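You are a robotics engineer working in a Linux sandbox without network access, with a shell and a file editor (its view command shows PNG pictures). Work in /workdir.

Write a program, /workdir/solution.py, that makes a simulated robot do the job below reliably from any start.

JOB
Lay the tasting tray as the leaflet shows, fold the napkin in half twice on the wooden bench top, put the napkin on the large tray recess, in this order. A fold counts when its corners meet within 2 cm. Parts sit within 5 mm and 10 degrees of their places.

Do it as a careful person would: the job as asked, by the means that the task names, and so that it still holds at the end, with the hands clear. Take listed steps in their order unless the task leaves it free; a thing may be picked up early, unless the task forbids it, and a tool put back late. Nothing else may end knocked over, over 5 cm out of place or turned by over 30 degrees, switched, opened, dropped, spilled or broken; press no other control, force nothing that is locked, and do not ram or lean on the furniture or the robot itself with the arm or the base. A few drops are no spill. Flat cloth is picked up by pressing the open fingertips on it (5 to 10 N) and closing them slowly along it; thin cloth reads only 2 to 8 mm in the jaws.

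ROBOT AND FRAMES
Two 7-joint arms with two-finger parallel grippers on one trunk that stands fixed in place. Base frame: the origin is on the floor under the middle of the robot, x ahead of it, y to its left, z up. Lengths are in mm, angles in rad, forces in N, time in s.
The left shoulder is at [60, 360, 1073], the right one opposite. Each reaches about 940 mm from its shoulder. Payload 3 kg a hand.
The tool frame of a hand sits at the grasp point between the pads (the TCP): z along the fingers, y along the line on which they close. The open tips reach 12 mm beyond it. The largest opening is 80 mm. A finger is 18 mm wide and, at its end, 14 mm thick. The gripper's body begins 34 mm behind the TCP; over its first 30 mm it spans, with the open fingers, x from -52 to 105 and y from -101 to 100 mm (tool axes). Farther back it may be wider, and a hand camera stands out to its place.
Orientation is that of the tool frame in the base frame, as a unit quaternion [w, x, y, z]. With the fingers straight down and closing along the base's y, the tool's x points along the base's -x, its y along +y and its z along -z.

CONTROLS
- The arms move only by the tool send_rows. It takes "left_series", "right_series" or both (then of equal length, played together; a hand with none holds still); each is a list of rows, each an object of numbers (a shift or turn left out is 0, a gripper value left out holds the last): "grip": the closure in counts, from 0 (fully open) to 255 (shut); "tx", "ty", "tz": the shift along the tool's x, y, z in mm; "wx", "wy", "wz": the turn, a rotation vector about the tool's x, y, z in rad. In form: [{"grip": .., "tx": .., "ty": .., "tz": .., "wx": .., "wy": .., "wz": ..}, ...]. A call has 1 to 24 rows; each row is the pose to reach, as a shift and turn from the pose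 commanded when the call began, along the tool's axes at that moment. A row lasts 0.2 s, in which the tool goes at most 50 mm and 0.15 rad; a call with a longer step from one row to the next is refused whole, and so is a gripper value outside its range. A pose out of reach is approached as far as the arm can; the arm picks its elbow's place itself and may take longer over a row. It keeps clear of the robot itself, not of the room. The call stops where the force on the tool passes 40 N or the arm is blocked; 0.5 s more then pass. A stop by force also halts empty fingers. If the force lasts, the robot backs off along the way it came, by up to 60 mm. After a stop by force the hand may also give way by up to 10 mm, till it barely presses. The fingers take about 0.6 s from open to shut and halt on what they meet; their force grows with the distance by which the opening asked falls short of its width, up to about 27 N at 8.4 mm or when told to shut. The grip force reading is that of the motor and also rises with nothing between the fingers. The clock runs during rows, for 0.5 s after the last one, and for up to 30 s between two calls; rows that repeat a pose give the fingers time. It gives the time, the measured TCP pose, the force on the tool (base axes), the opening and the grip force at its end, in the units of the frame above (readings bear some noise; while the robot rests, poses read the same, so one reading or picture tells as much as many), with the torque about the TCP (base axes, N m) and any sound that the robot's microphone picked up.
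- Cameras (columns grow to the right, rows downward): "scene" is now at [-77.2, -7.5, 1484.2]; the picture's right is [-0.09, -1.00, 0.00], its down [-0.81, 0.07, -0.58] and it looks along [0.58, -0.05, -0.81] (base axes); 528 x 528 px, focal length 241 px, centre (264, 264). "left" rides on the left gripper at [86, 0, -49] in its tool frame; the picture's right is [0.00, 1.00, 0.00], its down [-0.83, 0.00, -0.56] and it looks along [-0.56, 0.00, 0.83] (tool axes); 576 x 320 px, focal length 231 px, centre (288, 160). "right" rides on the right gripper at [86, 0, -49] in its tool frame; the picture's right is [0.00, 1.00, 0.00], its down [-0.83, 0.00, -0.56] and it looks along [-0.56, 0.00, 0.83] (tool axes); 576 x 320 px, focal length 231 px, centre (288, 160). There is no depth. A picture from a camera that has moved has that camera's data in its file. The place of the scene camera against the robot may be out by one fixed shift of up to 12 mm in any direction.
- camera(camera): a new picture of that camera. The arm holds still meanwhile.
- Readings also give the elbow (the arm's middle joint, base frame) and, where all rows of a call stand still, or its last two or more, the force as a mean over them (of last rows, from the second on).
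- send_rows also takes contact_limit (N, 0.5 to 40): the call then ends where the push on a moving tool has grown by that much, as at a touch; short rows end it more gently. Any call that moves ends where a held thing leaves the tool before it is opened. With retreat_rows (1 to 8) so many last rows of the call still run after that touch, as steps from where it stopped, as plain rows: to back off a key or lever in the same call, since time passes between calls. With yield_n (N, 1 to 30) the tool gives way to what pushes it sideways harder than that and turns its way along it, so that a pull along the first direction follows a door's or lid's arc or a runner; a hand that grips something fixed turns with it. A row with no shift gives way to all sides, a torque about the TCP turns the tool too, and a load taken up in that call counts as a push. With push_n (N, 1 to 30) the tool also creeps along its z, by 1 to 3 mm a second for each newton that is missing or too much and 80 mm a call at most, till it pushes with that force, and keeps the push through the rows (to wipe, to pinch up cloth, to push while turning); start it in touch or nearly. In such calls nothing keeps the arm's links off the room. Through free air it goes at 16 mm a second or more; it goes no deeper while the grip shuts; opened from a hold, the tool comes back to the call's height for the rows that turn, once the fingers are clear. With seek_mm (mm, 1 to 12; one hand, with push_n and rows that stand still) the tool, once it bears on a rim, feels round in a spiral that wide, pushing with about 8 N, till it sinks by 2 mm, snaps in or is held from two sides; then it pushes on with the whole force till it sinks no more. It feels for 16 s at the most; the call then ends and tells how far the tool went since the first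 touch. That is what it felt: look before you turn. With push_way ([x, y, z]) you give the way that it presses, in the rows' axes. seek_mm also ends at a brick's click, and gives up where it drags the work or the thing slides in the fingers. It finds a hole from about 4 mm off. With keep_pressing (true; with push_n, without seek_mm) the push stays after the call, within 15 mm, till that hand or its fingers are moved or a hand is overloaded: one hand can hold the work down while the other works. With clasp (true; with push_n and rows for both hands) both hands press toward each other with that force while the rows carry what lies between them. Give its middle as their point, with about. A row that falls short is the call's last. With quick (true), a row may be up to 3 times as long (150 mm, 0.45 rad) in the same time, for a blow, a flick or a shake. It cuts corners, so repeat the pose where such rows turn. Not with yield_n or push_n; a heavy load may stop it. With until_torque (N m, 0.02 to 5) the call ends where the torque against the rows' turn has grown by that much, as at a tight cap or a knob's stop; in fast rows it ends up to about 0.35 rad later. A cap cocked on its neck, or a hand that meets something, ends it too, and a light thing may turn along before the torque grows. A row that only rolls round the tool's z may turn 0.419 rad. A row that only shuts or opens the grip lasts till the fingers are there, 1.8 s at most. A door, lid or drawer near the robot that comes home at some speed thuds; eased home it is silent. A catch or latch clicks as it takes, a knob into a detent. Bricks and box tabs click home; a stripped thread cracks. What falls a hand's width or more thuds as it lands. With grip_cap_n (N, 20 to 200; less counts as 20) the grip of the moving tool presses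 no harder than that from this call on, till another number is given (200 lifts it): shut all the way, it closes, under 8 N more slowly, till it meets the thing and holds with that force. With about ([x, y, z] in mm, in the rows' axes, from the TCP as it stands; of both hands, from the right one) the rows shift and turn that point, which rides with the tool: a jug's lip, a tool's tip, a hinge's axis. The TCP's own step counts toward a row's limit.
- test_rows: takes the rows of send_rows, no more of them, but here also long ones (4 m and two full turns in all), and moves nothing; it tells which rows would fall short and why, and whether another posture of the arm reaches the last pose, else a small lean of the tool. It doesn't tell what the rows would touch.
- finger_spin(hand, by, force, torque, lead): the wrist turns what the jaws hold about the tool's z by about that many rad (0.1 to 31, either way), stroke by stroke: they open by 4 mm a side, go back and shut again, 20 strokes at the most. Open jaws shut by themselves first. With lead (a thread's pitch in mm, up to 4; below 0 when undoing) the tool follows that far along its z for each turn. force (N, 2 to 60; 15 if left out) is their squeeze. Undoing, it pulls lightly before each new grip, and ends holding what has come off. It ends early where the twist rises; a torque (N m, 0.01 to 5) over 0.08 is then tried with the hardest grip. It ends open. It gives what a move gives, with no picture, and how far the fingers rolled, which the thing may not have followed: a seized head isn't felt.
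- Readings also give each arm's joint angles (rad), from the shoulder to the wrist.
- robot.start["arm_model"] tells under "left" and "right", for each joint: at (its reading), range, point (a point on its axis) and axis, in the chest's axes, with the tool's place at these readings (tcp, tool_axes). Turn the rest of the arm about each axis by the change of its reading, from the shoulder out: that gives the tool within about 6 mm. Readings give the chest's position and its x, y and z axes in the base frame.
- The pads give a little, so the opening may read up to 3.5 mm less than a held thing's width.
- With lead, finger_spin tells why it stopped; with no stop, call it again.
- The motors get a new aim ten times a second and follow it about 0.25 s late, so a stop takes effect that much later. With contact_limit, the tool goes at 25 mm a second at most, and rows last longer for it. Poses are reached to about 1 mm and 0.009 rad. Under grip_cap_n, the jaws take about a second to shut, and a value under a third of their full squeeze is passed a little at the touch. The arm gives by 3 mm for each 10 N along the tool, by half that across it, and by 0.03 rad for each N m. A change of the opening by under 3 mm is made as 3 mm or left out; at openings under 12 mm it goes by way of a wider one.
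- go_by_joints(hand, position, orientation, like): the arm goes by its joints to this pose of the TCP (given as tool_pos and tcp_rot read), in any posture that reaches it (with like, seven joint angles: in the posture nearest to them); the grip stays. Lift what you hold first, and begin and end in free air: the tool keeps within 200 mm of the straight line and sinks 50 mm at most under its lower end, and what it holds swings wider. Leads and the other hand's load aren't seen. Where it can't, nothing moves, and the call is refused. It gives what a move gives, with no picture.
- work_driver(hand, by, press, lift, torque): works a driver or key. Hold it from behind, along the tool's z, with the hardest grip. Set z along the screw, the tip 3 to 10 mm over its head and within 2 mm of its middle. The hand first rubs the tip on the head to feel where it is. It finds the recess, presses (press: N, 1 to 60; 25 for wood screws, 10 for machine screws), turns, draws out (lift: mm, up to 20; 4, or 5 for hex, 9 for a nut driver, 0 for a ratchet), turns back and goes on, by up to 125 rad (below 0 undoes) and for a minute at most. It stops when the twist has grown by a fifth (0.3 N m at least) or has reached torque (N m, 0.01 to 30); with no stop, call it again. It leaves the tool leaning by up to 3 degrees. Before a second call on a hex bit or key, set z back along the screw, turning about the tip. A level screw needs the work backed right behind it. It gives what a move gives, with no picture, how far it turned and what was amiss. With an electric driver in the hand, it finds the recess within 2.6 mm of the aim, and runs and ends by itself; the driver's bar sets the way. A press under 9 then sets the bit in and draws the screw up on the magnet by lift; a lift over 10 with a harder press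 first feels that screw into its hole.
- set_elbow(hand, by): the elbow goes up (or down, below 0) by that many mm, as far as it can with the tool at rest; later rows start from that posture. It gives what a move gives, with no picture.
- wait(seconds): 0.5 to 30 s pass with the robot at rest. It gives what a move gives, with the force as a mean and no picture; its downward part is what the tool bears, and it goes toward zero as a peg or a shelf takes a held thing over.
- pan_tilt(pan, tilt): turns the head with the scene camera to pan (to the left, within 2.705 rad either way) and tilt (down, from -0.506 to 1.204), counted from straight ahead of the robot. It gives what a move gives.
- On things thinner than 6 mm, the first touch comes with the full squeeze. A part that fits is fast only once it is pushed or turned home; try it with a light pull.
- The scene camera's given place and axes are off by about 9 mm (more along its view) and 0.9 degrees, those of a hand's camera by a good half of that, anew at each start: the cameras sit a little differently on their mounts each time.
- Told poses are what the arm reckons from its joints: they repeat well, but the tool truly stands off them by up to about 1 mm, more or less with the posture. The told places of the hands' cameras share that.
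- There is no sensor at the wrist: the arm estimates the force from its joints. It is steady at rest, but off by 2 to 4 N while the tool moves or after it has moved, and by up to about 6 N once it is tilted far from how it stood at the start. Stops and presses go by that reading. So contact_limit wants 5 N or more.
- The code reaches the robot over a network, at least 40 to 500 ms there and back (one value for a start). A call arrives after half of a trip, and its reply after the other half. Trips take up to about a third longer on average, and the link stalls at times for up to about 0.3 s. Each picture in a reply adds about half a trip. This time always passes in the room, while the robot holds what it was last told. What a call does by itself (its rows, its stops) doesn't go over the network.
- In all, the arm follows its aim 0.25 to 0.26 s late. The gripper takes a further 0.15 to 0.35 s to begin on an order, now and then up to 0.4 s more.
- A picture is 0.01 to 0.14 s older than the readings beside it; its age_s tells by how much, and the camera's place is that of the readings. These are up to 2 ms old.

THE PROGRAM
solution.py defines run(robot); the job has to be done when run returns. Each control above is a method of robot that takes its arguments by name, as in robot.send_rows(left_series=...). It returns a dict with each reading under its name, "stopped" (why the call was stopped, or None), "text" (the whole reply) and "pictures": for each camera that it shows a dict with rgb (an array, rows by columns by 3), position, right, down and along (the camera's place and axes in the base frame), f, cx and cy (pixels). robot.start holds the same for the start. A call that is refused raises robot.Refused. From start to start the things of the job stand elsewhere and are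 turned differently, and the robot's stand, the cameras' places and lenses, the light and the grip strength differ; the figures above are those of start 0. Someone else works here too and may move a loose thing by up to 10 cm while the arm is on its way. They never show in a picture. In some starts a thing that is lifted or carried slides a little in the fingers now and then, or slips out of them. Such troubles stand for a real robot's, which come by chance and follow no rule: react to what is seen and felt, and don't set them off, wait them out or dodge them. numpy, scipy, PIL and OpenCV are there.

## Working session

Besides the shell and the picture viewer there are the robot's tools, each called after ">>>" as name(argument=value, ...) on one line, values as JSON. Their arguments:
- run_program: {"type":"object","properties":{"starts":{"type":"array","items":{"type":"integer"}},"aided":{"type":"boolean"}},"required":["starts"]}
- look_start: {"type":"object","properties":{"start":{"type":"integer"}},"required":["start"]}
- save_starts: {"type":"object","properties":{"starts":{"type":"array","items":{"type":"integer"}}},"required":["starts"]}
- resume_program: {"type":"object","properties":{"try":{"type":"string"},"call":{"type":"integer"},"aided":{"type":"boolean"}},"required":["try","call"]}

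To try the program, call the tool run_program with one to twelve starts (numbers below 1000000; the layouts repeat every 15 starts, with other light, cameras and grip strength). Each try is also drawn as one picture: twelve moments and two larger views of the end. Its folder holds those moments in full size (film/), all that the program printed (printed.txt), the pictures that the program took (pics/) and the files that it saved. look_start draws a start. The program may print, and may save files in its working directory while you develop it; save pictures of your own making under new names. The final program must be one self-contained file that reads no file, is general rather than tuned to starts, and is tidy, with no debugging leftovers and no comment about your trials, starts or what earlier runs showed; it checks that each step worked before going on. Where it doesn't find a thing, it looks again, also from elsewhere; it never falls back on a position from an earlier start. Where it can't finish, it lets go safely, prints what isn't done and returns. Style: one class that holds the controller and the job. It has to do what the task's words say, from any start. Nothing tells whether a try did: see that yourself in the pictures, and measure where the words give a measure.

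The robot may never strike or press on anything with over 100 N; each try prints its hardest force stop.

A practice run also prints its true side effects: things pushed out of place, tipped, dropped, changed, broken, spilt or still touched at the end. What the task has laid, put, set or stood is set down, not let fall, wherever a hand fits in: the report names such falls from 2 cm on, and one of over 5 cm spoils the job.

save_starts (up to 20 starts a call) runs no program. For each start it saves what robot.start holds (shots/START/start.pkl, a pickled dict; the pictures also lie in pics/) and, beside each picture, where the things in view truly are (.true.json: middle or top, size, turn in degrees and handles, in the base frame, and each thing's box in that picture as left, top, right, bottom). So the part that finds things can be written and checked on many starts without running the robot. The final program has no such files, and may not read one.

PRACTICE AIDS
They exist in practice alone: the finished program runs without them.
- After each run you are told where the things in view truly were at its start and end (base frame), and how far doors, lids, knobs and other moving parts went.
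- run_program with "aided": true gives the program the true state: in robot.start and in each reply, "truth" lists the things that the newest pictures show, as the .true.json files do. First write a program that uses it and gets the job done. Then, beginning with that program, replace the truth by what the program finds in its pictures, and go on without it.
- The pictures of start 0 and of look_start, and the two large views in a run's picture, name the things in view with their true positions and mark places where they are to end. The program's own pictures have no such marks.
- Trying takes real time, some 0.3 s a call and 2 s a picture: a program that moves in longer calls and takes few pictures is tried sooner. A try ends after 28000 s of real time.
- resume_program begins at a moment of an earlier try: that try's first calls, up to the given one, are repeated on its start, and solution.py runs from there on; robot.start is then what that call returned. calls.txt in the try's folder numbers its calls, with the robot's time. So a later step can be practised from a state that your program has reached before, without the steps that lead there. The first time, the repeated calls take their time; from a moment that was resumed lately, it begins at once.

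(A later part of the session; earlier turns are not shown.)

```bash
cd /workdir/dev; cat p2_vision.py p3_tray.py
```

```text
    # ------------------------------------------------------------------ pictures

    def as_view(self, hand, picture, tool, gap):
        """A hand camera's picture with all that is needed to measure in it."""
        rgb = np.asarray(picture["rgb"], np.float32)[..., :3]
        view = Record(hand=hand, rgb=rgb, smooth=cv2.GaussianBlur(rgb, (0, 0), 0.7), tool=tool, gap=gap,
                      place=np.array(picture["position"], float), f=float(picture["f"]),
                      axes=Rotation.from_matrix(np.array([picture[k] for k in ("right", "down", "along")]).T).as_matrix(),
                      centre=np.array([picture["cx"], picture["cy"]], float) - 0.5)
        view.clear = self.clear_of_fingers(view)
        return view

    def shoot(self, hand):
        picture = self.robot.camera(camera=hand)["pictures"][hand]
        return self.as_view(hand, picture, self.pose(hand), self.gap(hand))

    def camera_pose(self, view, mount=None):
        """Where the camera truly is: its told pose corrected by the measured error of its mount."""
        mount = self.mount[view.hand] if mount is None else mount
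        return view.place + view.axes @ mount[:3], view.axes @ cv2.Rodrigues(np.radians(mount[3:]))[0]

    def project(self, view, points, mount=None):
        place, axes = self.camera_pose(view, mount)
        local = (np.asarray(points, float) - place) @ axes
        return view.centre + view.f * local[..., :2] / np.maximum(local[..., 2:], 1.0)

    def rays(self, view, pixels):
        place, axes = self.camera_pose(view)
        flat = (np.asarray(pixels, float) - view.centre) / view.f
        return place, self.unit(np.concatenate([flat, np.ones_like(flat[..., :1])], -1) @ axes.T)

    def on_level(self, view, pixels, height):
        """The points at this height that the pixels show."""
        place, ways = self.rays(view, pixels)
        return place + ways * (height - place[2]) / np.minimum(ways[..., 2:], -1e-3)

    @staticmethod
    def sample(image, pixels):
        """The image's values at fractional pixels; zero outside it."""
        flat = np.asarray(pixels, np.float32).reshape(-1, 2)
        width = 1024
        padded = np.zeros((-(-len(flat) // width) * width, 2), np.float32)
        padded[:len(flat)] = np.clip(flat, -1e4, 1e4)
        values = cv2.remap(image.astype(np.float32, copy=False), padded.reshape(-1, width, 2), None, cv2.INTER_LINEAR)
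        return values.reshape(len(padded), -1)[:len(flat)].reshape(np.shape(pixels)[:-1] + image.shape[2:])

    def clear_of_fingers(self, view):
        """A mask of the pixels that the hand's own fingers do not cover."""
        mask = np.ones(view.rgb.shape[:2], np.uint8)
        place, rot = view.tool
        slack = 1.5 if self.mount[view.hand].any() else 9.0
        for side in (-1, 1):
            corners = [(x * (half + slack), side * (view.gap / 2 + y), z)
                       for z, half, inner, outer in ((self.TIP + slack, 9, 0, 14), (-10, 9, 0, 17), (-34, 11, 0, 28))
                       for x in (-1, 1) for y in (inner - slack, outer + slack)]
            pixels = self.project(view, place + np.array(corners) @ rot.T)
            cv2.fillConvexPoly(mask, cv2.convexHull(np.round(pixels).astype(np.int32)), 0)
        mask[:2], mask[-2:], mask[:, :2], mask[:, -2:] = 0, 0, 0, 0
        return mask.astype(np.float32)

    def look_at(self, hand, target, distance, yaw=0.0, pitch=0.0, nearby=(0,)):
        """A picture of a point from a distance, from the first of the nearby pitches within reach, or None."""
        for extra in nearby:
            rot = self.facing(yaw, pitch + extra)
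            place = np.asarray(target, float) - rot @ (self.CAMERA_IN_TOOL + distance * np.array([-0.56, 0.0, 0.83]))
            if self.travel(hand, place, rot):
                return self.shoot(hand)
        return None

    @staticmethod
    def grid(low, high, cell, height):
        """Level points in rows along x and columns along y."""
        xs, ys = np.arange(low[0], high[0], cell), np.arange(low[1], high[1], cell)
        return np.stack(np.broadcast_arrays(xs[:, None], ys[None, :], height), -1).astype(float)

    def edge_offsets(self, view, pixels, normals, reach, image, sign):
        """How far along each normal the image has its steepest step, and how steep that is.
        sign 1 wants it brighter along the normal, -1 darker and 0 takes any change of colour."""
        steps = np.arange(-reach - 1, reach + 1.25, 0.5)
        along = np.array([-1.0, 0.0, 1.0])[:, None, None, None] * normals[:, None, ::-1] * [1, -1]
        line = pixels[:, None] + steps[:, None] * normals[:, None]
        profile = self.sample(image, line + along).mean(0)
        slope = profile[:, 2:] - profile[:, :-2]
        slope = sign * slope if sign else np.linalg.norm(slope, axis=-1)
        best = np.argmax(slope * (1 - 0.3 * (steps[1:-1] / (reach + 1)) ** 2), 1)
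        inner = np.clip(best, 1, slope.shape[1] - 2)
        before, peak, after = (slope[np.arange(len(best)), inner + k] for k in (-1, 0, 1))
        shift = np.clip(0.5 * (before - after) / np.minimum(before - 2 * peak + after, -1e-6), -1, 1)
        seen = (self.sample(view.clear, line).min(1) > 0.99) & (best == inner)
        return steps[1:-1][inner] + 0.5 * shift, np.where(seen, peak, 0.0)

    def image_normals(self, view, points, tangents, outward):
        """The pixels of points on edges, and the edges' normals in the picture, on the outward side."""
        pixels = self.project(view, points)
        normals = self.unit(self.project(view, points + tangents) - pixels)[:, ::-1] * [1, -1]
        side = np.sum(normals * (self.project(view, points + outward) - pixels), 1)
        return pixels, normals * np.where(side < 0, -1, 1)[:, None]

    # ------------------------------------------------------------------ the tray

    # In the tray's frame, x runs to its back, y to its left, and z is zero on the floor of the hollows.
    TRAY_HALF = np.array([110.0, 212.5])
    TRAY_BASE = 8.7
    TRAY_DEPTH = 3.6
    # Each hollow's middle and half sizes, named by what the leaflet puts there.
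    HOLLOWS = {"napkin": (0.0, 102.3, 102.0, 102.0),
               "lemon": (12.0, -43.0, 23.0, 23.0), "raspberry": (12.0, -109.1, 23.0, 23.0),
               "pistachio": (-58.1, -43.0, 23.0, 23.0), "chocolate": (-58.1, -109.1, 23.0, 23.0),
               "card": (78.2, -100.1, 5.3, 45.9),
               "inner fork": (-22.0, -159.2, 66.9, 7.8), "outer fork": (-22.0, -193.3, 66.9, 7.8)}

    def from_tray(self, points, tray=None):
        tray = self.tray if tray is None else tray
        return np.asarray(points, float) @ self.turn("z", tray[3]).T + tray[:3]

    def to_tray(self, points):
        return (np.asarray(points, float) - self.tray[:3]) @ self.turn("z", self.tray[3])

    @property
    def bench(self):
        return self.tray[2] - self.TRAY_BASE

    def search_tray(self, view, height):
        """The tray's rough pose (x, y, z, yaw) in a picture, and how well it matches."""
        cell = 3.0
        middle = self.on_level(view, view.centre, height)
        points = self.grid(middle[:2] - [350, 520], middle[:2] + [400, 520], cell, height)
        pixels = self.project(view, points)
        seen = self.sample(view.clear, pixels) > 0.99
        level = np.log(self.sample(view.smooth[..., 1], pixels) + 10)
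        level = np.where(seen, level - np.median(level[seen]), 0).astype(np.float32)
        patch = self.grid((-105, -210), (106, 211), cell, 0.0)
        best = (-1.0, None)
        for yaw in range(-24, 25, 3):
            local = patch @ self.turn("z", yaw)
            pattern = -(np.abs(local[..., :2]) < self.TRAY_HALF).all(-1).astype(np.float32)
            for x, y, half_x, half_y in self.HOLLOWS.values():
                pattern[(np.abs(local[..., 0] - x) < half_x) & (np.abs(local[..., 1] - y) < half_y)] = 0.3
            scores = cv2.matchTemplate(level, cv2.GaussianBlur(pattern, (0, 0), 0.8), cv2.TM_CCOEFF_NORMED)
            row, column = np.unravel_index(np.argmax(scores), scores.shape)
            if scores[row, column] > best[0]:
                best = (float(scores[row, column]), np.r_[points[row, column] - patch[0, 0], yaw])
        return best[1], best[0]

    def tray_edges(self, view, tray, reach, hollows):
        """Points on the hollows' edges (tray frame), where the picture shows them, and their normals."""
        points, outward = [], []
        for name in hollows:
            x, y, half_x, half_y = self.HOLLOWS[name]
            for axis, sign in itertools.product((0, 1), (-1, 1)):
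                half = (half_x, half_y)
                span = half[1 - axis] - 5
                for offset in np.linspace(-span, span, int(span / (3 + span / 30)) + 1):
                    point = np.array([x, y, 0.0])
                    point[axis] += sign * half[axis]
                    point[1 - axis] += offset
                    points.append(point)
                    outward.append(sign * np.eye(3)[axis])
        points, outward = np.array(points), np.array(outward)
        ways = outward @ self.turn("z", tray[3]).T
        wall_seen = np.sum((self.camera_pose(view)[0] - self.from_tray(points, tray)) * ways, 1) < 0
        points[~wall_seen, 2] = self.TRAY_DEPTH
        pixels, normals = self.image_normals(view, self.from_tray(points, tray), np.cross(ways, self.UP), ways)
        green = view.smooth[..., 1]
        offsets, slopes = self.edge_offsets(view, pixels, normals, reach, green, -1)
        good = slopes > 0.12 * self.sample(green, pixels + offsets[:, None] * normals) + 2
        return points[good], (pixels + offsets[:, None] * normals)[good], normals[good]

    def pad_edges(self, view, reach):
        """Points on the backs and ends of the dark finger pads, where the picture shows them, and their normals."""
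        place, rot = view.tool
        marks = [((9, side * (view.gap / 2 + 9.3), z), (0, side, 0)) for side in (-1, 1) for z in (-1, 2, 5)]
        marks += [((9, side * (view.gap / 2 + y), 9.9), (0, 0, 1)) for side in (-1, 1) for y in (3.5, 5, 6.5)]
        points, outward = (np.array(part, float) @ rot.T for part in zip(*marks))
        pixels, normals = self.image_normals(view, place + points, np.cross(outward, rot[:, 0]), outward)
        whole = Record(clear=np.ones_like(view.clear))
        offsets, slopes = self.edge_offsets(whole, pixels, normals, reach, view.smooth[..., 1], 1)
        good = slopes > 6
        return (place + points)[good], (pixels + offsets[:, None] * normals)[good], normals[good]

    def fit_tray(self, views, tray, hollows, calibrate=None, reaches=(6, 3, 2), pads=False):
        """Fits the tray's pose to the pictures and, for the hand named by calibrate, its camera's mount.
        Returns the pose and the share of the edge points found that agree with it."""
        tray, share = np.array(tray, float), 0.0
        level = tray[2]
        firmness = 0.05 if self.tray is None else 5.0
        for reach in reaches:
            edges = [self.tray_edges(view, tray, reach, hollows) for view in views]
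            if sum(len(points) for points, _, _ in edges) < 40:
                return tray, 0.0
            fingers = [(view, *self.pad_edges(view, 2 * reach)) for view in views if pads and view.hand == calibrate]

            def misses(values):
                mount = values[4:] if calibrate else None
                return np.concatenate([
                    np.sum((self.project(view, self.from_tray(points, values[:4]),
                                         mount if view.hand == calibrate else None) - found) * normals, 1)
                    for view, (points, found, normals) in zip(views, edges)])

            def residuals(values):
                pad_misses = [2 * np.sum((self.project(view, points, values[4:]) - found) * normals, 1)
                              for view, points, found, normals in fingers]
                return np.concatenate([misses(values), *pad_misses, [(values[2] - level) * firmness],
                                       values[4:] / [8, 8, 8, 1, 1, 1] if calibrate else []])

            values = least_squares(residuals, np.r_[tray, self.mount[calibrate] if calibrate else []],
                                   loss="soft_l1", f_scale=reach / 8).x
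            tray, share = values[:4], float(np.mean(np.abs(misses(values)) < 0.8))
            if calibrate:
                self.mount[calibrate] = values[4:]
        return tray, share
```

```bash
cd /workdir/dev; cat p4_parts.py
```

```text
    # ------------------------------------------------------------------ colours

    @staticmethod
    def chroma(rgb):
        logs = np.log(rgb + 4.0)
        return np.stack([logs[..., 0] - logs[..., 1], logs[..., 2] - logs[..., 1]], -1)

    def bench_samples(self, view):
        """Colours of the bench around the tray, most of which are bare wood."""
        points = self.grid((-230, -220), (170, 580), 6, -self.TRAY_BASE).reshape(-1, 3)
        pixels = self.project(view, self.from_tray(points[(np.abs(points[:, :2]) > self.TRAY_HALF + 8).any(1)]))
        return self.sample(view.smooth, pixels)[self.sample(view.clear, pixels) > 0.99]

    def learn_wood(self, view):
        """Takes the bench's wood as the reference that cancels this camera's colour cast."""
        tints = self.chroma(self.bench_samples(view))
        tints = tints[tints[:, 0] - tints[:, 1] > 0.25]
        tint = np.median(tints, 0)
        for _ in range(5):
            tint = tints[np.linalg.norm(tints - tint, axis=1) < 0.08].mean(0)
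        self.wood[view.hand] = tint

    def tones(self, view):
        """Three images that are zero on lit wood: rosy (against green), cool (against warm) and light."""
        if not hasattr(view, "tones"):
            tint = self.chroma(view.smooth) - self.wood[view.hand]
            rosy, cool = tint @ [0.85, 0.5], tint @ [-0.5, 0.85]
            light = np.log(view.smooth[..., 1] + 4.0)
            woody = (np.abs(rosy) < 0.035) & (np.abs(cool) < 0.08)
            light -= np.percentile(light[woody] if woody.sum() > 2000 else light, 60)
            view.tones = np.stack([rosy, cool, light], -1).astype(np.float32)
        return view.tones

    def likeness(self, view, name):
        """An image that is one where the colour is that of the named thing, and zero where it is not."""
        rosy, cool, light = np.moveaxis(self.tones(view), -1, 0)

        def ramp(values, none, full):
            return np.clip((values - none) / (full - none), 0, 1)

        if name in ("lemon", "pistachio"):
            yellow = np.maximum(ramp(rosy - 0.3 * cool, -0.27, -0.21), ramp(view.smooth[..., 0], 245, 252))
            return ramp(rosy, -0.07, -0.16) * ramp(cool, 0.24, 0.14) * (yellow if name == "lemon" else 1 - yellow)
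        if name == "raspberry":
            return ramp(rosy, 0.1, 0.21) * ramp(cool, 0.45, 0.35) * ramp(cool - 0.15 * light, -0.02, 0.08)
        if name == "chocolate":
            return ramp(light, -0.05, -0.4) * ramp(rosy, 0.01, 0.05) * ramp(rosy, 0.22, 0.17) * ramp(cool, 0.36, 0.28)
        if name == "card":
            return ramp(cool, 0.02, 0.16) * ramp(cool, 0.4, 0.3) * ramp(np.abs(rosy), 0.12, 0.07)
        if name == "napkin":
            return (ramp(cool, 0.18, 0.3) * ramp(rosy, -0.04, -0.08) * ramp(rosy + 0.1 * cool, -0.3, -0.22)
                    * ramp(view.smooth[..., 0], 235, 215))
        return ramp(cool, 0.12, 0.38) * ramp(light, -0.05, -0.45) * ramp(rosy, -0.1, -0.06)

    # ------------------------------------------------------------------ finding the parts

    # Half sizes and edge radius of what is fitted: a whole cake, a fork's handle, the card's paper.
    SHAPES = {"cake": ((20.6, 20.6, 16.4), 3.0), "fork": ((38.0, 5.8, 6.0), 2.0), "card": ((0.6, 44.0, 29.3), 0.3)}
    # The height of that shape's middle above what the part stands on.
    STANCE = {"cake": 16.4, "fork": 6.0, "card": 37.7}
    CAKES = ("lemon", "raspberry", "pistachio", "chocolate")

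    def new_part(self, name, place, yaw):
        kind = "cake" if name in self.CAKES else name
        return Record(name=name, kind=kind, place=np.array(place, float), rot=self.turn("z", yaw), support=0.0)

    def hull_points(self, kind):
        half, radius = self.SHAPES[kind]
        ways = self.unit([w for w in itertools.product((0, 1), repeat=3) if any(w)])
        return np.concatenate([(np.array(half) - radius + radius * ways) * signs
                               for signs in itertools.product((-1, 1), repeat=3)])

    def outline(self, view, part):
        """Points along a part's outline in the picture (part frame), their pixels and outward normals."""
        corners = self.hull_points(part.kind)
        pixels = self.project(view, part.place + corners @ part.rot.T)
        order = cv2.convexHull(pixels.astype(np.float32), returnPoints=False).ravel()
        points, normals = [], []
        for a, b in zip(order, np.roll(order, -1)):
            count = min(int(np.linalg.norm(pixels[b] - pixels[a]) / 3), 14)
            normal = self.unit(pixels[b] - pixels[a])[::-1] * [1, -1]
            for t in (np.arange(count) + 0.5) / max(count, 1):
                points.append(corners[a] + t * (corners[b] - corners[a]))
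                normals.append(normal * np.sign(normal @ (pixels[a] - pixels.mean(0))))
        points = np.array(points).reshape(-1, 3)
        return points, self.project(view, part.place + points @ part.rot.T), np.array(normals).reshape(-1, 2)

    def pearls(self, view, part):
        """The pixel of the ring of sugar pearls on a cake's top, or None."""
        patch = self.grid((-15, -15), (15.1, 15.1), 0.75, self.SHAPES["cake"][0][2] + 0.8)
        inside = np.linalg.norm(patch[..., :2], axis=-1) < 15
        pixels = self.project(view, part.place + patch[inside] @ part.rot.T)
        white = np.log(self.sample(view.smooth[..., 2], pixels) + 10)
        white -= np.median(white)
        peak = np.percentile(white, 97)
        if peak < 0.07 or self.sample(view.clear, pixels).mean() < 0.8:
            return None
        weights = np.clip(white / peak - 0.3, 0, 0.4)
        middle = weights @ patch[inside] / weights.sum()
        spread = np.sqrt(weights @ np.sum((patch[inside] - middle) ** 2, 1) / weights.sum())
        return self.project(view, part.place + part.rot @ middle) if 4 < spread < 8 else None

    def fit_part(self, part, views, slack, reaches=(5, 3, 2), frame=None):
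        """A part with its pose fitted to its outline in the pictures. slack gives how far it may well be
        shifted along, and turned about, the axes of frame. Its support is the share of the outline seen."""
        frame = np.eye(3) if frame is None else frame
        fitted = Record(**vars(part))
        values = np.zeros(6)
        top = np.array([0, 0, self.SHAPES["cake"][0][2] + 0.8])

        def posed(values):
            return part.place + frame @ values[:3], cv2.Rodrigues(frame @ np.radians(values[3:]))[0] @ part.rot

        for index, reach in enumerate(reaches):
            edges, marks, total = [], [], 0
            for view in views:
                points, pixels, normals = self.outline(view, fitted)
                if len(points) == 0:
                    continue
                scale = max(1.0, view.f / np.linalg.norm(fitted.place - view.place) / 1.3)
                span = np.ceil(reach * scale) if index < len(reaches) - 1 else reach
                likeness = self.likeness(view, part.name)
                offsets, slopes = self.edge_offsets(view, pixels, normals, span, likeness, -1)
                good = slopes > 0.08
                if index == len(reaches) - 1:
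                    offsets, slopes = self.edge_offsets(view, pixels, normals, span, np.sqrt(view.smooth), 0)
                    good = (slopes > 0.25) & (self.sample(likeness, pixels - 3.5 * normals) > 0.25)
                total += np.sum(self.sample(view.clear, pixels + (span + 1) * normals) > 0.99)
                edges.append((view, points[good], (pixels + offsets[:, None] * normals)[good], normals[good]))
                ring = self.pearls(view, fitted) if part.kind == "cake" else None
                if ring is not None:
                    marks.append((view, ring))

            def misses(values):
                place, rot = posed(values)
                return np.concatenate([np.zeros(0)] + [
                    np.sum((self.project(view, place + points @ rot.T) - found) * normals, 1)
                    for view, points, found, normals in edges])

            def residuals(values):
                place, rot = posed(values)
                rings = [np.tile(self.project(view, place + rot @ top) - ring, 6) for view, ring in marks]
                return np.concatenate([misses(values), *rings, np.tile(0.7 * values / slack, 4)])

            values = least_squares(residuals, values, loss="cauchy", f_scale=reach / 2.5, max_nfev=25).x
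            fitted.place, fitted.rot = posed(values)
            fitted.support = float(np.sum(np.abs(misses(values)) < 1.3) / max(total, 15))
            fitted.pearls = len(marks)
        return fitted

    def bench_window(self, cell, height, near=None, reach=150):
        """Level points over the part of the bench where things may be, or around a point."""
        low, high = self.tray[:2] + [-320, -330], self.tray[:2] + [130, 640]
        if near is not None:
            low, high = np.maximum(low, near[:2] - reach), np.minimum(high, near[:2] + reach)
        return self.grid(low, high, cell, height)

    @staticmethod
    def ring_mean(image, inner, outer):
        offsets = np.arange(-int(outer), int(outer) + 1)
        distance = np.hypot(offsets[:, None], offsets[None, :])
        kernel = ((distance >= inner) & (distance <= outer)).astype(np.float32)
        return cv2.filter2D(image, -1, kernel / kernel.sum(), borderType=cv2.BORDER_CONSTANT)

    def shows_tray_wood(self, view, pixels):
        """Whether the pixels look onto the tray's dark wood, which is as brown as the chocolate cake."""
        local = self.to_tray(self.on_level(view, pixels, self.tray[2]))[..., :2]
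        recess = np.array(self.HOLLOWS["napkin"])
        return (np.abs(local) < self.TRAY_HALF + 7).all(-1) & ~(np.abs(local - recess[:2]) < recess[2:] - 7).all(-1)

    def find_cake(self, view, name, near=None):
        """The named cake in a picture, or None."""
        cell, half = 1.5, self.STANCE["cake"]
        points = self.bench_window(cell, self.bench + 2 * half + 4, near)
        pixels = self.project(view, points)
        seen = self.sample(view.clear, pixels)
        like = self.sample(self.likeness(view, name), pixels) * seen
        guesses = []
        if name == "chocolate":
            white = np.log(self.sample(view.smooth[..., 2], pixels) + 10)
            rim = self.ring_mean(white, 10.5 / cell, 16.5 / cell)
            rough = np.sqrt(np.abs(self.ring_mean(white ** 2, 10.5 / cell, 16.5 / cell) - rim ** 2))
            dots = (self.ring_mean(white, 0, 8 / cell) - rim - 2 * rough) * self.ring_mean(like, 10.5 / cell, 16 / cell)
            peak = np.unravel_index(np.argmax(dots), dots.shape)
            if dots[peak] > 0.1:
                guesses += [(points[peak], yaw) for yaw in (0, 30, 60)]
            seen = seen * ~self.shows_tray_wood(view, pixels)
        body = self.ring_mean(like * seen, 0, 19 / cell) - self.ring_mean(like * seen, 48 / cell, 54 / cell)
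        peak = np.unravel_index(np.argmax(body), body.shape)
        if body[peak] > 0.35:
            window = tuple(slice(max(k - 55, 0), k + 56) for k in peak)
            evidence = ((like - 0.4) * seen)[window].astype(np.float32)
            best = (-np.inf,)
            for yaw in range(0, 90, 10):
                corners = points[peak] - half * self.UP + self.hull_points("cake") @ self.turn("z", yaw).T
                shadow = (self.on_level(view, self.project(view, corners), points[peak][2]) - points[peak]) / cell
                kernel = np.zeros((81, 81), np.float32)
                cv2.fillConvexPoly(kernel, cv2.convexHull(np.round(shadow[:, 1::-1] + 40).astype(np.int32)), 1.0)
                scores = cv2.filter2D(evidence, -1, kernel, borderType=cv2.BORDER_CONSTANT)
                spot = np.unravel_index(np.argmax(scores), scores.shape)
                best = max(best, (scores[spot], points[window][spot], yaw), key=lambda entry: entry[0])
            guesses.append(best[1:])
        fits = [self.fit_part(self.new_part(name, top - half * self.UP, yaw), [view], np.array([8, 8, 4, 5, 5, 20]))
                for top, yaw in guesses]
        fits = [fit for fit in fits if fit.support > 0.55 or (fit.pearls and fit.support > 0.15)]
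        return max(fits, key=lambda fit: fit.support + 0.3 * fit.pearls, default=None)

    def find_forks(self, view):
        """All forks in a picture; a fork's x runs toward its tines."""
        points = self.bench_window(1.0, self.bench + 9)
        like = self.sample(self.likeness(view, "fork") * view.clear, self.project(view, points))
        blobs = cv2.morphologyEx((like > 0.45).astype(np.uint8), cv2.MORPH_OPEN, np.ones((6, 6), np.uint8))
        labels, count = ndimage.label(blobs)
        forks = []
        for label in range(1, count + 1):
            cells = points[labels == label]
            if not 450 < len(cells) < 2000:
                continue
            middle = cells.mean(0)
            way = np.linalg.svd(cells - middle, full_matrices=False)[2][0]
            reach = (cells - middle) @ way
            if not 62 < np.ptp(reach) < 98:
                continue
            fork = self.fit_part(self.new_part("fork", np.r_[middle[:2], self.bench + 6], self.heading(way)),
                                 [view], np.array([10, 10, 2, 0.5, 0.5, 15]))

            def metal(sign):
                neck = np.array([(sign * x, y, -2) for y in (0, -11, 11) for x in range(42, 68, 2)], float)
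                cool = self.sample(self.tones(view)[..., 1], self.project(view, fork.place + neck @ fork.rot.T))
                light = self.sample(self.tones(view)[..., 2], self.project(view, fork.place + neck @ fork.rot.T))
                both = np.stack([cool, 0.4 * light], -1).reshape(3, -1, 2)
                return np.linalg.norm(both[0] - both[1:], axis=-1).min(0).mean()

            ahead, behind = metal(1), metal(-1)
            if behind > ahead:
                fork.rot = fork.rot @ self.turn("z", 180)
            fork.sure = max(ahead, behind) > 1.6 * min(ahead, behind) + 0.02
            if fork.support > 0.5:
                forks.append(fork)
        return forks

    def find_card(self, view, near, reach=110):
        """The standing card in a picture taken from in front of it, or None; its x runs away from the reader."""
        cell = 2.0
        across, up = np.meshgrid(np.arange(-52, 52.1, cell), np.arange(-36, 36.1, cell))
        pattern = np.zeros(across.shape + (3,), np.float32)
        pattern[(np.abs(across) < 44) & (np.abs(up) < 29.3)] = (-0.01, 0.17, 0.15)
        pattern[(np.abs(across) < 44) & (up <= -29.3)] = (0.0, -0.08, -0.3)
        for y, z, tone in ((37, 3, (-0.15, -0.1, 0.05)), (-5, 3, (0.24, 0.14, -0.25)),
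                           (37, -12, (-0.2, 0.06, -0.05)), (-5, -12, (0.08, -0.02, -0.9))):
            pattern[(np.abs(across - y) < 4.1) & (np.abs(up - z) < 4.1)] = tone
        pattern = cv2.GaussianBlur(pattern, (0, 0), 0.7)
        tones = self.tones(view) * view.clear[..., None]
        window = self.bench_window(4.0, self.bench + self.STANCE["card"], near, reach)
        middle, (deep, wide) = window.mean((0, 1)), np.ptp(window[..., :2], axis=(0, 1)) / 2
        strip = np.stack(np.broadcast_arrays(0.0, np.arange(-wide - 52, wide + 52, cell)[None, :], up[:, :1]), -1)
        best = (0.0, None, None)
        for yaw in range(-48, 49, 12):
            rot = self.turn("z", yaw)
            extent = abs(deep * rot[0, 0]) + abs(wide * rot[1, 0])
            for depth in np.arange(-extent, extent, 5.0):
                points = middle + (strip + [depth, 0, 0]) @ rot.T
                if (points[0, 0] - view.place) @ rot[:, 0] < 40:
                    continue
                seen = self.sample(tones, self.project(view, points))
                scores = sum(weight * cv2.matchTemplate(np.ascontiguousarray(seen[..., k]),
                                                        np.ascontiguousarray(pattern[..., k]), cv2.TM_CCOEFF_NORMED)[0]
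                             for k, weight in enumerate((0.45, 0.3, 0.25)))
                column = int(np.argmax(scores))
                if scores[column] > best[0]:
                    best = (scores[column], points[len(up) // 2, column + across.shape[1] // 2], yaw)
        if best[0] < 0.4:
            return None
        card = self.fit_part(self.new_part("card", best[1], best[2]), [view], np.array([8, 8, 0.5, 0.3, 0.3, 15]))
        card.match = float(best[0])
        return card if card.support > 0.35 else None
```

```bash
cd /workdir/dev; cat p5_lay.py e_log.py e_lay.py build.py
```

```text
    # ------------------------------------------------------------------ looking round

    def calibrate(self):
        """Finds the tray and measures on it how the two hand cameras sit on their mounts."""
        self.take_turn("right")
        hollows = list(self.HOLLOWS)
        found = []
        for camera in ((630, -220, 1070), (600, -60, 1070), (640, -400, 1070), (560, -220, 1120)):
            rot = self.facing(0, -15)
            if self.travel("right", np.array(camera) - rot @ self.CAMERA_IN_TOOL, rot):
                view = self.shoot("right")
                found += [(*self.search_tray(view, height), view) for height in (720, 750, 780)]
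                if max(match for _, match, _ in found) > 0.62:
                    break
        tray, match, view = max(found, key=lambda entry: entry[1], default=(None, 0, None))
        if match < 0.45:
            raise self.Trouble("the tray is not in sight")
        views = [view]
        tray, _ = self.fit_tray(views, tray, hollows, "right", (8, 4))
        for spot, distance, yaw, pitch in (((-50, -90), 210, 0, -15), ((-20, -90), 200, 80, 0),
                                           ((-20, -90), 190, 0, 5), ((-20, -90), 200, -80, 0)):
            view = self.look_at("right", self.from_tray((*spot, 0), tray), distance, yaw, pitch, (0, 10, 20))
            if view is not None:
                views.append(view)
                tray, _ = self.fit_tray(views, tray, hollows, "right", (10, 5, 3))
        tray, share = self.fit_tray(views, tray, hollows, "right", (4, 2), pads=True)
        if share < 0.7:
            raise self.Trouble("the tray could not be measured")
        self.tray = tray
        self.learn_wood(views[0])
        self.take_turn("left")
        others = []
        for spot, distance, yaw, pitch in (((-60, 330), 340, 0, -15), ((-30, 150), 290, -30, 12),
                                           ((-40, 170), 230, -70, 10)):
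            view = self.look_at("left", self.from_tray((*spot, 0)), distance, yaw, pitch, (0, 8, 16, 24))
            if view is not None:
                others.append(view)
                self.fit_tray(views + others, tray, hollows, "left", (10, 6, 3))
        if not others:
            raise self.Trouble("the left hand cannot look at the tray")
        self.fit_tray(views + others, tray, hollows, "left", (4, 2), pads=True)
        self.learn_wood(others[0])
        for view in views + others:
            view.clear = self.clear_of_fingers(view)
        return [views[0], others[0]]

    def free_hollows(self):
        return [name for name in self.HOLLOWS if name not in self.laid]

    def track_tray(self, view):
        """Updates the tray's pose from a picture; tells whether the tray is about where it was."""
        tray, share = self.fit_tray([view], self.tray, self.free_hollows(), reaches=(7, 3, 2))
        if share > 0.6 and np.linalg.norm(tray[:2] - self.tray[:2]) < 12 and abs(tray[3] - self.tray[3]) < 3:
            self.tray = np.r_[tray[:2], self.tray[2], tray[3]]
            return True
        return False

    def refind_tray(self):
        """Looks for the tray afresh, in case it has been moved."""
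        for distance, pitch in ((330, -12), (300, 0)):
            view = self.look_at("right", self.from_tray((-40, -20, 0)), distance, 0, pitch, (0, 10, 20))
            if view is None:
                continue
            if self.track_tray(view):
                return
            tray, match = self.search_tray(view, self.tray[2])
            tray, share = self.fit_tray([view], tray, self.free_hollows(), reaches=(8, 4, 2))
            if match > 0.4 and share > 0.6:
                self.tray = np.r_[tray[:2], self.tray[2], tray[3]]
                return
        raise self.Trouble("the tray is not in sight")

    def nearer_hand(self, point):
        return "left" if point[1] > 20 else "right"

    def note_parts(self, view):
        """Enters the loose cakes and forks that a picture shows."""
        for name in self.CAKES:
            cake = None if name in self.laid else self.find_cake(view, name)
            if cake is not None and (name not in self.loose or cake.support > self.loose[name].support
                                     or np.linalg.norm(cake.place - self.loose[name].place) > 20):
                self.loose[name] = cake
        slots = [slot for slot in ("inner fork", "outer fork") if slot not in self.laid]
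        forks = [fork for fork in self.find_forks(view) if not self.is_laid(fork)]
        known = [self.loose[slot] for slot in slots if slot in self.loose]
        forks += [old for old in known if all(np.linalg.norm(old.place - new.place) > 15 for new in forks)]
        self.loose.update(zip(slots, forks))

    def is_laid(self, part):
        return any(np.linalg.norm(part.place - other.place) < 12 for other in self.laid.values())

    def search_for(self, slot):
        """Looks over the bench, from one place after another, until the part for this slot is found."""
        last = self.loose.pop(slot, None)
        spots = [self.from_tray((x, y, 0)) for x, y in ((-150, 380), (-150, 150), (-150, -120), (-20, 380),
                                                        (-20, -60), (-150, 520), (-220, 250), (-220, -120))]
        if last is not None:
            spots = [last.place] + sorted(spots, key=lambda spot: np.linalg.norm(spot - last.place))
        elif slot != "card":
            spots.sort(key=lambda spot: abs(spot[1] - self.tray[1] + (100 if "fork" in slot else -150)))
        for spot in spots:
            hand = self.nearer_hand(spot)
            self.take_turn(hand)
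            spot = np.r_[spot[:2], self.bench + 20]
            view = self.look_at(hand, spot, 270, 0, 10 if slot == "card" else -12, (0, 10, 20))
            if view is None:
                continue
            if slot == "card":
                card = self.find_card(view, spot, 190)
                self.loose.update({slot: card} if card is not None else {})
            else:
                self.note_parts(view)
            if slot in self.loose:
                return
        raise self.Trouble(f"the {slot} is not in sight")

    def spot_part(self, view, part):
        """The same part in a new picture, wherever near its last place it now is, or None."""
        if part.kind == "cake":
            return self.find_cake(view, part.name, part.place)
        if part.kind == "card":
            return self.find_card(view, part.place)
        forks = [fork for fork in self.find_forks(view) if not self.is_laid(fork)]
        fork = min(forks, key=lambda fork: np.linalg.norm(fork.place - part.place), default=None)
        if fork is not None and not fork.sure and fork.rot[:, 0] @ part.rot[:, 0] < -0.8:
            fork.rot = fork.rot @ self.turn("z", 180)
        return fork

    LYING_SLACK = {"cake": np.array([8, 8, 5, 7, 7, 20.0]), "fork": np.array([8, 8, 3, 2, 2, 20.0]),
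                   "card": np.array([8, 8, 3, 0.5, 0.5, 20.0])}

    def inspect(self, slot):
        """Measures a loose part from close by, from two sides."""
        for _ in range(3):
            if slot not in self.loose:
                self.search_for(slot)
            part = self.loose[slot]
            hand = self.nearer_hand(part.place)
            self.take_turn(hand)
            if part.kind == "card":
                ahead = self.heading(part.rot[:, 0])
                angles = ((ahead - 25, 5, 180), (ahead + 25, 5, 180))
            else:
                angles = ((-45, -8, 185), (45, -8, 185))
            views = []
            for yaw, pitch, distance in angles:
                view = self.look_at(hand, part.place, distance, yaw, pitch, (0, 12, 24))
                seen = None if view is None else self.spot_part(view, part)
                if seen is not None:
                    views = (views if np.linalg.norm(seen.place - part.place) < 12 else []) + [view]
                    part = self.loose[slot] = seen
            if len(views) == 2:
                self.loose[slot] = self.fit_part(part, views, self.LYING_SLACK[part.kind])
                return self.loose[slot]
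            if not views:
                self.search_for(slot)
        if slot in self.loose and views:
            return self.loose[slot]
        raise self.Trouble(f"the {slot} could not be measured")

    # ------------------------------------------------------------------ planning a grasp

    def surface_points(self, part):
        half = np.array(self.SHAPES[part.kind][0]) - (0.7 if part.kind == "cake" else 0)
        axes = [np.linspace(-h, h, 2 + int(h / 2.5)) for h in half]
        return part.place + np.array(list(itertools.product(*axes))) @ part.rot.T

    def obstacles(self, without=None):
        """Points on all that a hand must keep clear of: the other parts, the tray's rim and the leaflet."""
        parts = [part for slot, part in {**self.loose, **self.laid}.items() if slot != without]
        rim = [(x, y, 5.0) for x in (-106, 106) for y in range(-210, 211, 6)]
        rim += [(x, y, 5.0) for y in (-209, 209) for x in range(-108, 109, 6)]
        leaflet = [(135 + 0.55 * z, y, z) for z in range(0, 260, 20) for y in range(-150, 451, 20)]
        return np.concatenate([self.from_tray(rim + leaflet)] + [self.surface_points(part) for part in parts])

    def holds(self, part):
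        """The ways to hold a part, as (cost, TCP in the part's frame, tool orientation in the part's frame)."""
        if part.kind == "cake":
            options = [(0.25 * z, (0, 0, 11 + z), yaw, pitch) for z in (0, 4, 8) for yaw in (0, 90, 180, 270)
                       for pitch in (0, 8, 16, 24, -8, -16, -24)]
        elif part.kind == "fork":
            options = [(0.05 * abs(x - 25) + yaw / 90, (x, 0, 9.5), yaw, pitch) for x in (25, 12, 0) for yaw in (0, 180)
                       for pitch in (0, 8, -8)]
        else:
            options = [(0.0, (0, 0, 22), yaw, pitch) for yaw in (90, -90) for pitch in (0, 8, 16, 24, -8, -16, -24)]
        return [(cost + abs(pitch) / 8, np.array(spot, float), self.facing(yaw, pitch)) for cost, spot, yaw, pitch in options]

    @staticmethod
    def tool_for(place, rot, hold):
        """The tool's pose when a part that is held so has this pose."""
        return place + rot @ hold[0], rot @ hold[1]

    WIDTH = {"cake": 41.5, "fork": 11.5, "card": 1.2}
    RELEASE_GAP = {"cake": 48.0, "fork": 17.0, "card": 14.0}

    def seat(self, slot):
        """The pose of a part that sits in its hollow."""
        kind = "cake" if slot in self.CAKES else slot.split()[-1]
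        x, y = self.HOLLOWS[slot][:2]
        part = self.new_part("fork" if kind == "fork" else slot,
                             self.from_tray((x - (27 if kind == "fork" else 0), y, self.STANCE[kind])), self.tray[3])
        return part

    def leaning_card(self, lean, shift=0.0, lift=0.0):
        """The card's pose when it leans toward the robot on the near edge of its foot, at the slot's near wall."""
        x, y, half, _ = self.HOLLOWS["card"]
        pivot = (x - half + 0.4 + self.TRAY_DEPTH * np.tan(np.radians(lean)) + shift, y, lift)
        rot = self.turn("z", self.tray[3]) @ self.turn("y", -lean)
        return self.from_tray(pivot) + rot @ np.array([4.3, 0, self.STANCE["card"]]), rot

    def goals(self, slot, relay):
        """Where a part may be put down, as (cost, place, orientation, lean): its seat, or else
        a spot in the large recess that both hands reach."""
        seat = self.seat(slot)
        if relay:
            return [(abs(yaw) / 60, self.from_tray((x, y, self.STANCE[seat.kind])), self.turn("z", yaw), 0)
                    for x, y in ((-45, 145), (-10, 100))
                    for yaw in (range(-180, 180, 30) if seat.kind != "card" else (0, 25, -25, 50))]
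        if seat.kind == "card":
            return [(lean / 4, seat.place, seat.rot, lean) for lean in (14, 18, 22, 25)]
        return [(0.0, seat.place, seat.rot @ self.turn("z", yaw), 0)
                for yaw in ((0, 90, 180, 270) if seat.kind == "cake" else (0,))]

    def reaches(self, hand, place, rot, lift):
        angles = self.posture(hand, place, rot)
        return angles is not None and self.posture(hand, place + lift * self.UP, rot, angles) is not None

    def plan_move(self, slot, hand, relay):
        """The best way for a hand to pick a part up and put it down, or None."""
        part = self.loose[slot]
        rot = part.rot if part.rot[2, 2] < np.cos(np.radians(5)) else self.turn("z", self.heading(part.rot[:, 0]))
        others = self.obstacles(slot)
        width = self.WIDTH[part.kind]
        options = []
        for cost, *hold in self.holds(part):
            place, frame = self.tool_for(part.place, rot, hold)
            if place[2] - self.hand_depth(frame, boxes=slice(0, 2)) < self.bench + 12:
                continue
            room, gap = max((min(self.clearance(place, frame, width + extra, others), 6) + extra / 6, width + extra)
                            for extra in (8, 14, 22))
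            room -= (gap - width) / 6
            cost += 0.5 * (6 - room) + (10 if room < 0 else 0)
            for extra, there, turned, lean in self.goals(slot, relay):
                end, end_frame = self.tool_for(there, turned, hold)
                end_frame = self.turn(turned[:, 1], -lean) @ end_frame
                if part.kind == "cake" and not relay:
                    extra += abs(self.heading(-end_frame[:, 0])) / 60
                options.append((cost + extra, Record(hold=hold, pick=(place, frame), gap=gap, goal=(there, turned),
                                                     lean=lean, end=(end, end_frame))))
        checked = {}
        for cost, plan in sorted(options, key=lambda option: option[0]):
            if cost > 25:
                break
            for pose, lift in ((plan.pick, 70), (plan.end, 45)):
                key = np.round(np.r_[pose[0], pose[1].ravel()], 2).tobytes()
                if key not in checked:
                    checked[key] = self.reaches(hand, *pose, lift) and (
                        pose is plan.pick or self.clearance(*pose, self.RELEASE_GAP[part.kind], others) > -0.5)
                if not checked[key]:
                    break
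            else:
                plan.cost = cost
                return plan
        return None

    # ------------------------------------------------------------------ picking and placing

    HELD_SLACK = {"cake": np.array([4, 0.7, 4, 0.7, 7, 0.7]), "fork": np.array([4, 0.7, 1.5, 0.7, 5, 0.7]),
                  "card": np.array([2, 0.3, 2, 0.3, 2, 0.3])}

    def holding(self, hand, part):
        return abs(self.gap(hand) - self.WIDTH[part.kind] + 1) < 4.5 and self.state[hand + "_grasp_force"] > 5

    def pick(self, slot, hand, plan):
        """Takes hold of a part; tells whether it was still there and is now in the fingers."""
        part = self.loose[slot]
        place, rot = plan.pick
        self.take_turn(hand)
        self.set_gap(hand, 80)
        if not self.travel(hand, place + 70 * self.UP, rot):
            return False
        view = self.shoot(hand)
        if part.kind != "card":
            seen = self.fit_part(part, [view], self.LYING_SLACK[part.kind] * [1, 1, 0.1, 0.1, 0.1, 1], (4, 2))
            if seen.support < 0.4 or np.linalg.norm(seen.place - part.place) > 3.5:
                return False
            place = place + (seen.place - part.place) / 2
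        self.follow({hand: [(place + 45 * self.UP, rot, plan.gap), (place + 40 * self.UP, rot, plan.gap)]})
        self.settle(hand, place + 40 * self.UP, rot)
        if not self.line(hand, place, rot, step=5, contact_limit=9) and self.pose(hand)[0][2] > place[2] + 2.5:
            self.line(hand, place + 70 * self.UP, rot)
            return False
        self.set_gap(hand, 0, grip_cap_n=20)
        self.call("wait", seconds=0.5)
        if not self.holding(hand, part):
            self.set_gap(hand, plan.gap)
            self.line(hand, place + 70 * self.UP, rot)
            return False
        here, frame = self.pose(hand)
        plan.hold = (plan.hold[0] + plan.hold[1] @ (frame.T @ (here - place) * [1, 0, 1]), plan.hold[1])
        return True

    def held_part(self, hand, part, hold):
        """A part with the pose that it has if it is still held so."""
        place, frame = self.pose(hand)
        rot = frame @ hold[1].T
        return Record(**{**vars(part), "place": place - rot @ hold[0], "rot": rot})

    def measure_hold(self, hand, part, hold, view):
        """How a part now sits in the fingers."""
        if not self.holding(hand, part):
            raise self.Trouble(f"the {part.name} slipped out of the fingers")
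        place, frame = self.pose(hand)
        if part.kind == "card":
            return hold
        held = self.fit_part(self.held_part(hand, part, hold), [view], self.HELD_SLACK[part.kind], (6, 3, 2, 2), frame)
        if held.support < 0.25:
            return hold
        return held.rot.T @ (place - held.place), held.rot.T @ frame

    def carry(self, slot, hand, hold, place, rot):
        """Carries a held part to a pose of the tool, no higher than what is in the way calls for."""
        part = self.loose[slot]
        here, frame = self.pose(hand)
        points = self.obstacles(slot)
        points = points[self.to_tray(points)[:, 0] < 125]
        way = (place - here)[:2]
        along = np.clip((points[:, :2] - here[:2]) @ way / max(way @ way, 1.0), 0, 1)
        aside = np.linalg.norm(points[:, :2] - here[:2] - along[:, None] * way, axis=1)
        below = hold[0][2] + self.STANCE[part.kind]
        body = max(self.hand_depth(r, boxes=slice(0, 2)) for r in (frame, rot))
        height = max(points[aside < (105 if part.kind == "fork" else 65), 2].max(initial=self.bench + 14) + below + 10,
                     points[aside < 120, 2].max(initial=self.bench) + body + 10, here[2] + 12, place[2])
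        start, end = np.r_[here[:2], height], np.r_[place[:2], height]
        spin = Rotation.from_matrix(frame.T @ rot).as_rotvec()
        wrist = self.posture(hand, place, rot)
        path = [(end, rot), (place, rot)]
        if wrist is not None and np.linalg.norm(spin) > 1 and abs(wrist[6] - self.joints(hand)[6]) > 2.2:
            change = np.degrees(wrist[6] - self.joints(hand)[6]) * np.sign(self.forward(hand, wrist)[3][6, 2])
            path.insert(0, ((start + end) / 2, self.turn("z", change / 2) @ frame))
        return self.line(hand, start, frame, step=12) and self.follow({hand: path}, step=25, swing=0.11)

    def put_down(self, slot, hand, plan, relay):
        """Carries a held part to its goal, sets it down there and lets go."""
        part, hold = self.loose[slot], plan.hold
        turned = self.turn("z", self.tray[3]).T @ plan.goal[1]

        def target(lift, shift=0.0):
            if plan.lean:
                return self.tool_for(*self.leaning_card(plan.lean, shift, lift), hold)
            place = plan.goal[0] if relay else self.seat(slot).place
            return self.tool_for(place + lift * self.UP, self.turn("z", self.tray[3]) @ turned, hold)

        if not self.carry(slot, hand, hold, *target(40 if part.kind != "card" else 25, 3)):
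            raise self.Trouble(f"the way of the {part.name} was blocked")
        for lift in (12, 7):
            view = self.shoot(hand)
            hold = self.measure_hold(hand, part, hold, view)
            if not relay and lift > 10:
                self.track_tray(view)
            self.line(hand, *target(lift, 2.5), step=10, contact_limit=12)
        self.settle(hand, *target(7, 2.5), within=0.4)
        if plan.lean:
            self.line(hand, *target(1.9, 2.5), step=2, contact_limit=9)
            self.line(hand, *target(1.9, 0.2), step=1)
        self.line(hand, *target(-0.3), step=2, contact_limit=9)
        self.set_gap(hand, self.RELEASE_GAP[part.kind])
        here, frame = self.pose(hand)
        if plan.lean:
            here = self.tool_for(self.seat(slot).place, self.seat(slot).rot, hold)[0]
            self.line(hand, here, frame, step=3)
        self.loose[slot] = self.held_part(hand, part, hold)
        self.line(hand, here + 25 * self.UP, frame, step=8)
        self.line(hand, here + 60 * self.UP, frame)

    def check_seated(self, slot):
        """Looks whether a part sits in its hollow, and enters it as laid or loose."""
        seat = self.seat(slot)
        angles = ((-20, 12, 190), (20, 12, 190)) if seat.kind == "card" else ((-30, -5, 170), (30, -5, 170))
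        views = [self.look_at("right", seat.place, distance, yaw, pitch, (0, 12, 24)) for yaw, pitch, distance in angles]
        views = [view for view in views if view is not None]
        self.laid[slot] = seat
        if not views or not self.track_tray(views[-1]):
            self.refind_tray()
        seat = self.seat(slot)
        slack = np.array([8, 8, 2, 8, 8, 10.0]) if seat.kind != "fork" else np.array([8, 8, 3, 1, 6, 10.0])
        part = self.fit_part(seat, views, slack, (6, 3, 2, 2))
        off = (part.place - seat.place) @ seat.rot
        askew = np.degrees(Rotation.from_matrix(seat.rot.T @ part.rot).magnitude())
        seen = part.support > 0.45 or (part.kind == "cake" and part.pearls == len(views) > 0)
        self.report = (off, askew, part.support)
        if seen and np.linalg.norm(off[:2]) < 3.4 and abs(off[2]) < 2.6 and askew < 7:
            self.laid[slot] = part
            self.loose.pop(slot, None)
            return True
        del self.laid[slot]
        self.loose[slot] = part
        return False

    def let_go(self, hand):
        """Sets down whatever the hand still holds, opens it and lifts it clear."""
        here, frame = self.pose(hand)
        if self.state[hand + "_grasp_force"] > 5 and self.gap(hand) > 0.5:
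            self.line(hand, np.r_[here[:2], self.bench + self.hand_depth(frame) + 1], frame, step=5, contact_limit=7)
        self.set_gap(hand, min(self.gap(hand) + 14, 80))
        here, frame = self.pose(hand)
        self.line(hand, np.r_[here[:2], max(here[2], self.bench + 130)], frame, step=20)
        self.set_gap(hand, 80)

    def lay(self, slot):
        """Brings one part into its hollow, by way of the large recess where one grasp will not do."""
        for _ in range(7):
            self.inspect(slot)
            options = [(self.plan_move(slot, "right", False), "right", False)]
            if options[0][0] is None or options[0][0].cost > 9:
                options += [(self.plan_move(slot, hand, True), hand, True) for hand in self.HANDS]
            options = [option for option in options if option[0] is not None]
            if not options:
                raise self.Trouble(f"the {slot} is out of reach")
            plan, hand, relay = min(options, key=lambda option: option[0].cost + 6 * option[2])
            if not self.pick(slot, hand, plan):
                continue
            try:
                self.put_down(slot, hand, plan, relay)
            except self.Trouble:
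                self.loose[slot] = self.held_part(hand, self.loose[slot], plan.hold)
                self.let_go(hand)
                continue
            if not relay and self.check_seated(slot):
                return
        raise self.Trouble(f"the {slot} does not sit in its place")

    def lay_tray(self, views):
        """The leaflet's steps: the four cakes, the card, the two forks."""
        for view in views:
            self.note_parts(view)
        for slot in self.CAKES + ("card",):
            if slot not in self.loose:
                self.search_for(slot)
        while cakes := [name for name in self.CAKES if name not in self.laid]:
            plans = {name: self.plan_move(name, "right", False) for name in cakes if name in self.loose}
            self.lay(min(cakes, key=lambda name: plans[name].cost if plans.get(name) else 99))
        for slot in ("card", "inner fork", "outer fork"):
            self.lay(slot)



import pickle, traceback, time, os
np.set_printoptions(precision=1, suppress=True, linewidth=170)
class Dev(TastingJob):
    out = None
    def log(self, *a):
        if Dev.out is None: Dev.out = open('log.txt', 'w')
        print('%.0f' % self.state['clock'], *a, file=Dev.out, flush=True)
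    def shoot(self, hand):
        o = self.robot.camera(camera=hand)
        v = self.as_view(hand, o['pictures'][hand], self.pose(hand), self.gap(hand))
        v.truth = o.get('truth', [])
        self.last_truth = v.truth
        self.shots = getattr(self, 'shots', [])
        import inspect
        tag = '/'.join(f.function for f in inspect.stack()[1:5] if f.function not in ('look_at', 'wrapped', 'run', '<listcomp>'))
        v.index = len(self.shots)
        self.shots.append(dict(hand=hand, pic=o['pictures'][hand], tool=v.tool, gap=v.gap, truth=v.truth, tag=tag, clock=self.state['clock'],
                               tray=None if self.tray is None else self.tray.copy(), other=self.pose('left' if hand == 'right' else 'right')))
        nap = [t for t in v.truth if t['name'] == 'napkin']
        if nap and getattr(self, 'show_napkin', False): self.log('   shot', v.index, hand, tag, np.array(nap[0]['own_corners']).astype(int).tolist(), nap[0]['lies_open'])
        return v
    def call(self, control, **a):
        ok = super().call(control, **a)
        if not ok: self.log('  STOP', self.state['stopped'][:90])
        extra = [x for x in self.state['text'].split('\n') if not x.startswith(('left', 'right', 'chest', 'head', 'clock', 'stopped'))]
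        if extra: self.log('  TEXT', str(extra)[:200])
        return ok
    def truth_of(self, part):
        key = {'cake': 'petit', 'fork': 'fork', 'card': 'card'}[part.kind]
        c = part.place + (27 * part.rot[:, 0] if part.kind == 'fork' else -4.4 * part.rot[:, 2] if part.kind == 'card' else 0)
        T = [t for t in self.last_truth if key in t['name']]
        if not T: return ''
        t = min(T, key=lambda t: np.linalg.norm(t['centre'] - c))
        return 'err %s yaw %.0f tilt %s/%.0f' % (c - t['centre'], self.wrap(self.heading(part.rot[:, 0]) - t['yaw'] - 90, 90), t['tilt'], np.degrees(np.arccos(min(1, part.rot[2, 2]))))
    def inspect(self, slot):
        p = super().inspect(slot); self.log('inspect', slot, p.place, '%.2f' % p.support, self.truth_of(p)); return p
    def search_for(self, slot):
        self.log('search', slot); super().search_for(slot)
    def pick(self, slot, hand, plan):
        ok = super().pick(slot, hand, plan)
        self.log('pick', slot, hand, ok, 'cost %.1f' % plan.cost, plan.hold[0], 'pitch %.0f' % np.degrees(np.arcsin(plan.hold[1][2, 0])), 'lean', plan.lean, 'gap', self.gap(hand), self.state[hand + '_grasp_force']); return ok
    def measure_hold(self, hand, part, hold, view):
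        try: h = super().measure_hold(hand, part, hold, view)
        except self.Trouble as e: self.log('TROUBLE', e); raise
        self.log('  hold', h[0], 'turn', np.degrees(Rotation.from_matrix(hold[1].T @ h[1]).as_rotvec()), self.gap(hand), 'before', self.truth_of(self.held_part(hand, part, hold)), 'after', self.truth_of(self.held_part(hand, part, h))); return h
    def check_seated(self, slot):
        ok = super().check_seated(slot); self.log('seated', slot, ok, self.report[0], '%.1f %.2f' % self.report[1:], self.truth_of(self.laid[slot] if ok else self.loose[slot])); return ok
    def dump(self):
        pickle.dump(dict(shots=getattr(self, 'shots', []), mount=self.mount, tray=self.tray, wood=self.wood, laid=self.laid, extra=getattr(self, 'extra', None)), open('dump.pkl', 'wb'))


def run(robot):
    j = Dev(robot)
    try:
        j.lay_tray(j.calibrate())
        j.park('right')
        j.log('LAID')
    except Exception:
        j.log(traceback.format_exc())
    j.dump()
import sys,glob,os
# build.py [experiment file]  -> /workdir/solution.py
here=os.path.dirname(os.path.abspath(__file__))
def source():
    return ''.join(open(f).read() for f in sorted(glob.glob(here+'/p[0-9]*_*.py')))
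def module():
    g={}; exec(compile(source(),'job','exec'),g); return g
if __name__=='__main__':
    s=source().rstrip('\n')+'\n'
    tail=''.join(open(f).read() for f in sys.argv[1:]) if len(sys.argv)>1 else '\n\ndef run(robot):\n    TastingJob(robot).work()\n'
    open('/workdir/solution.py','w').write(s+tail)
    compile(s+tail,'solution','exec')
```

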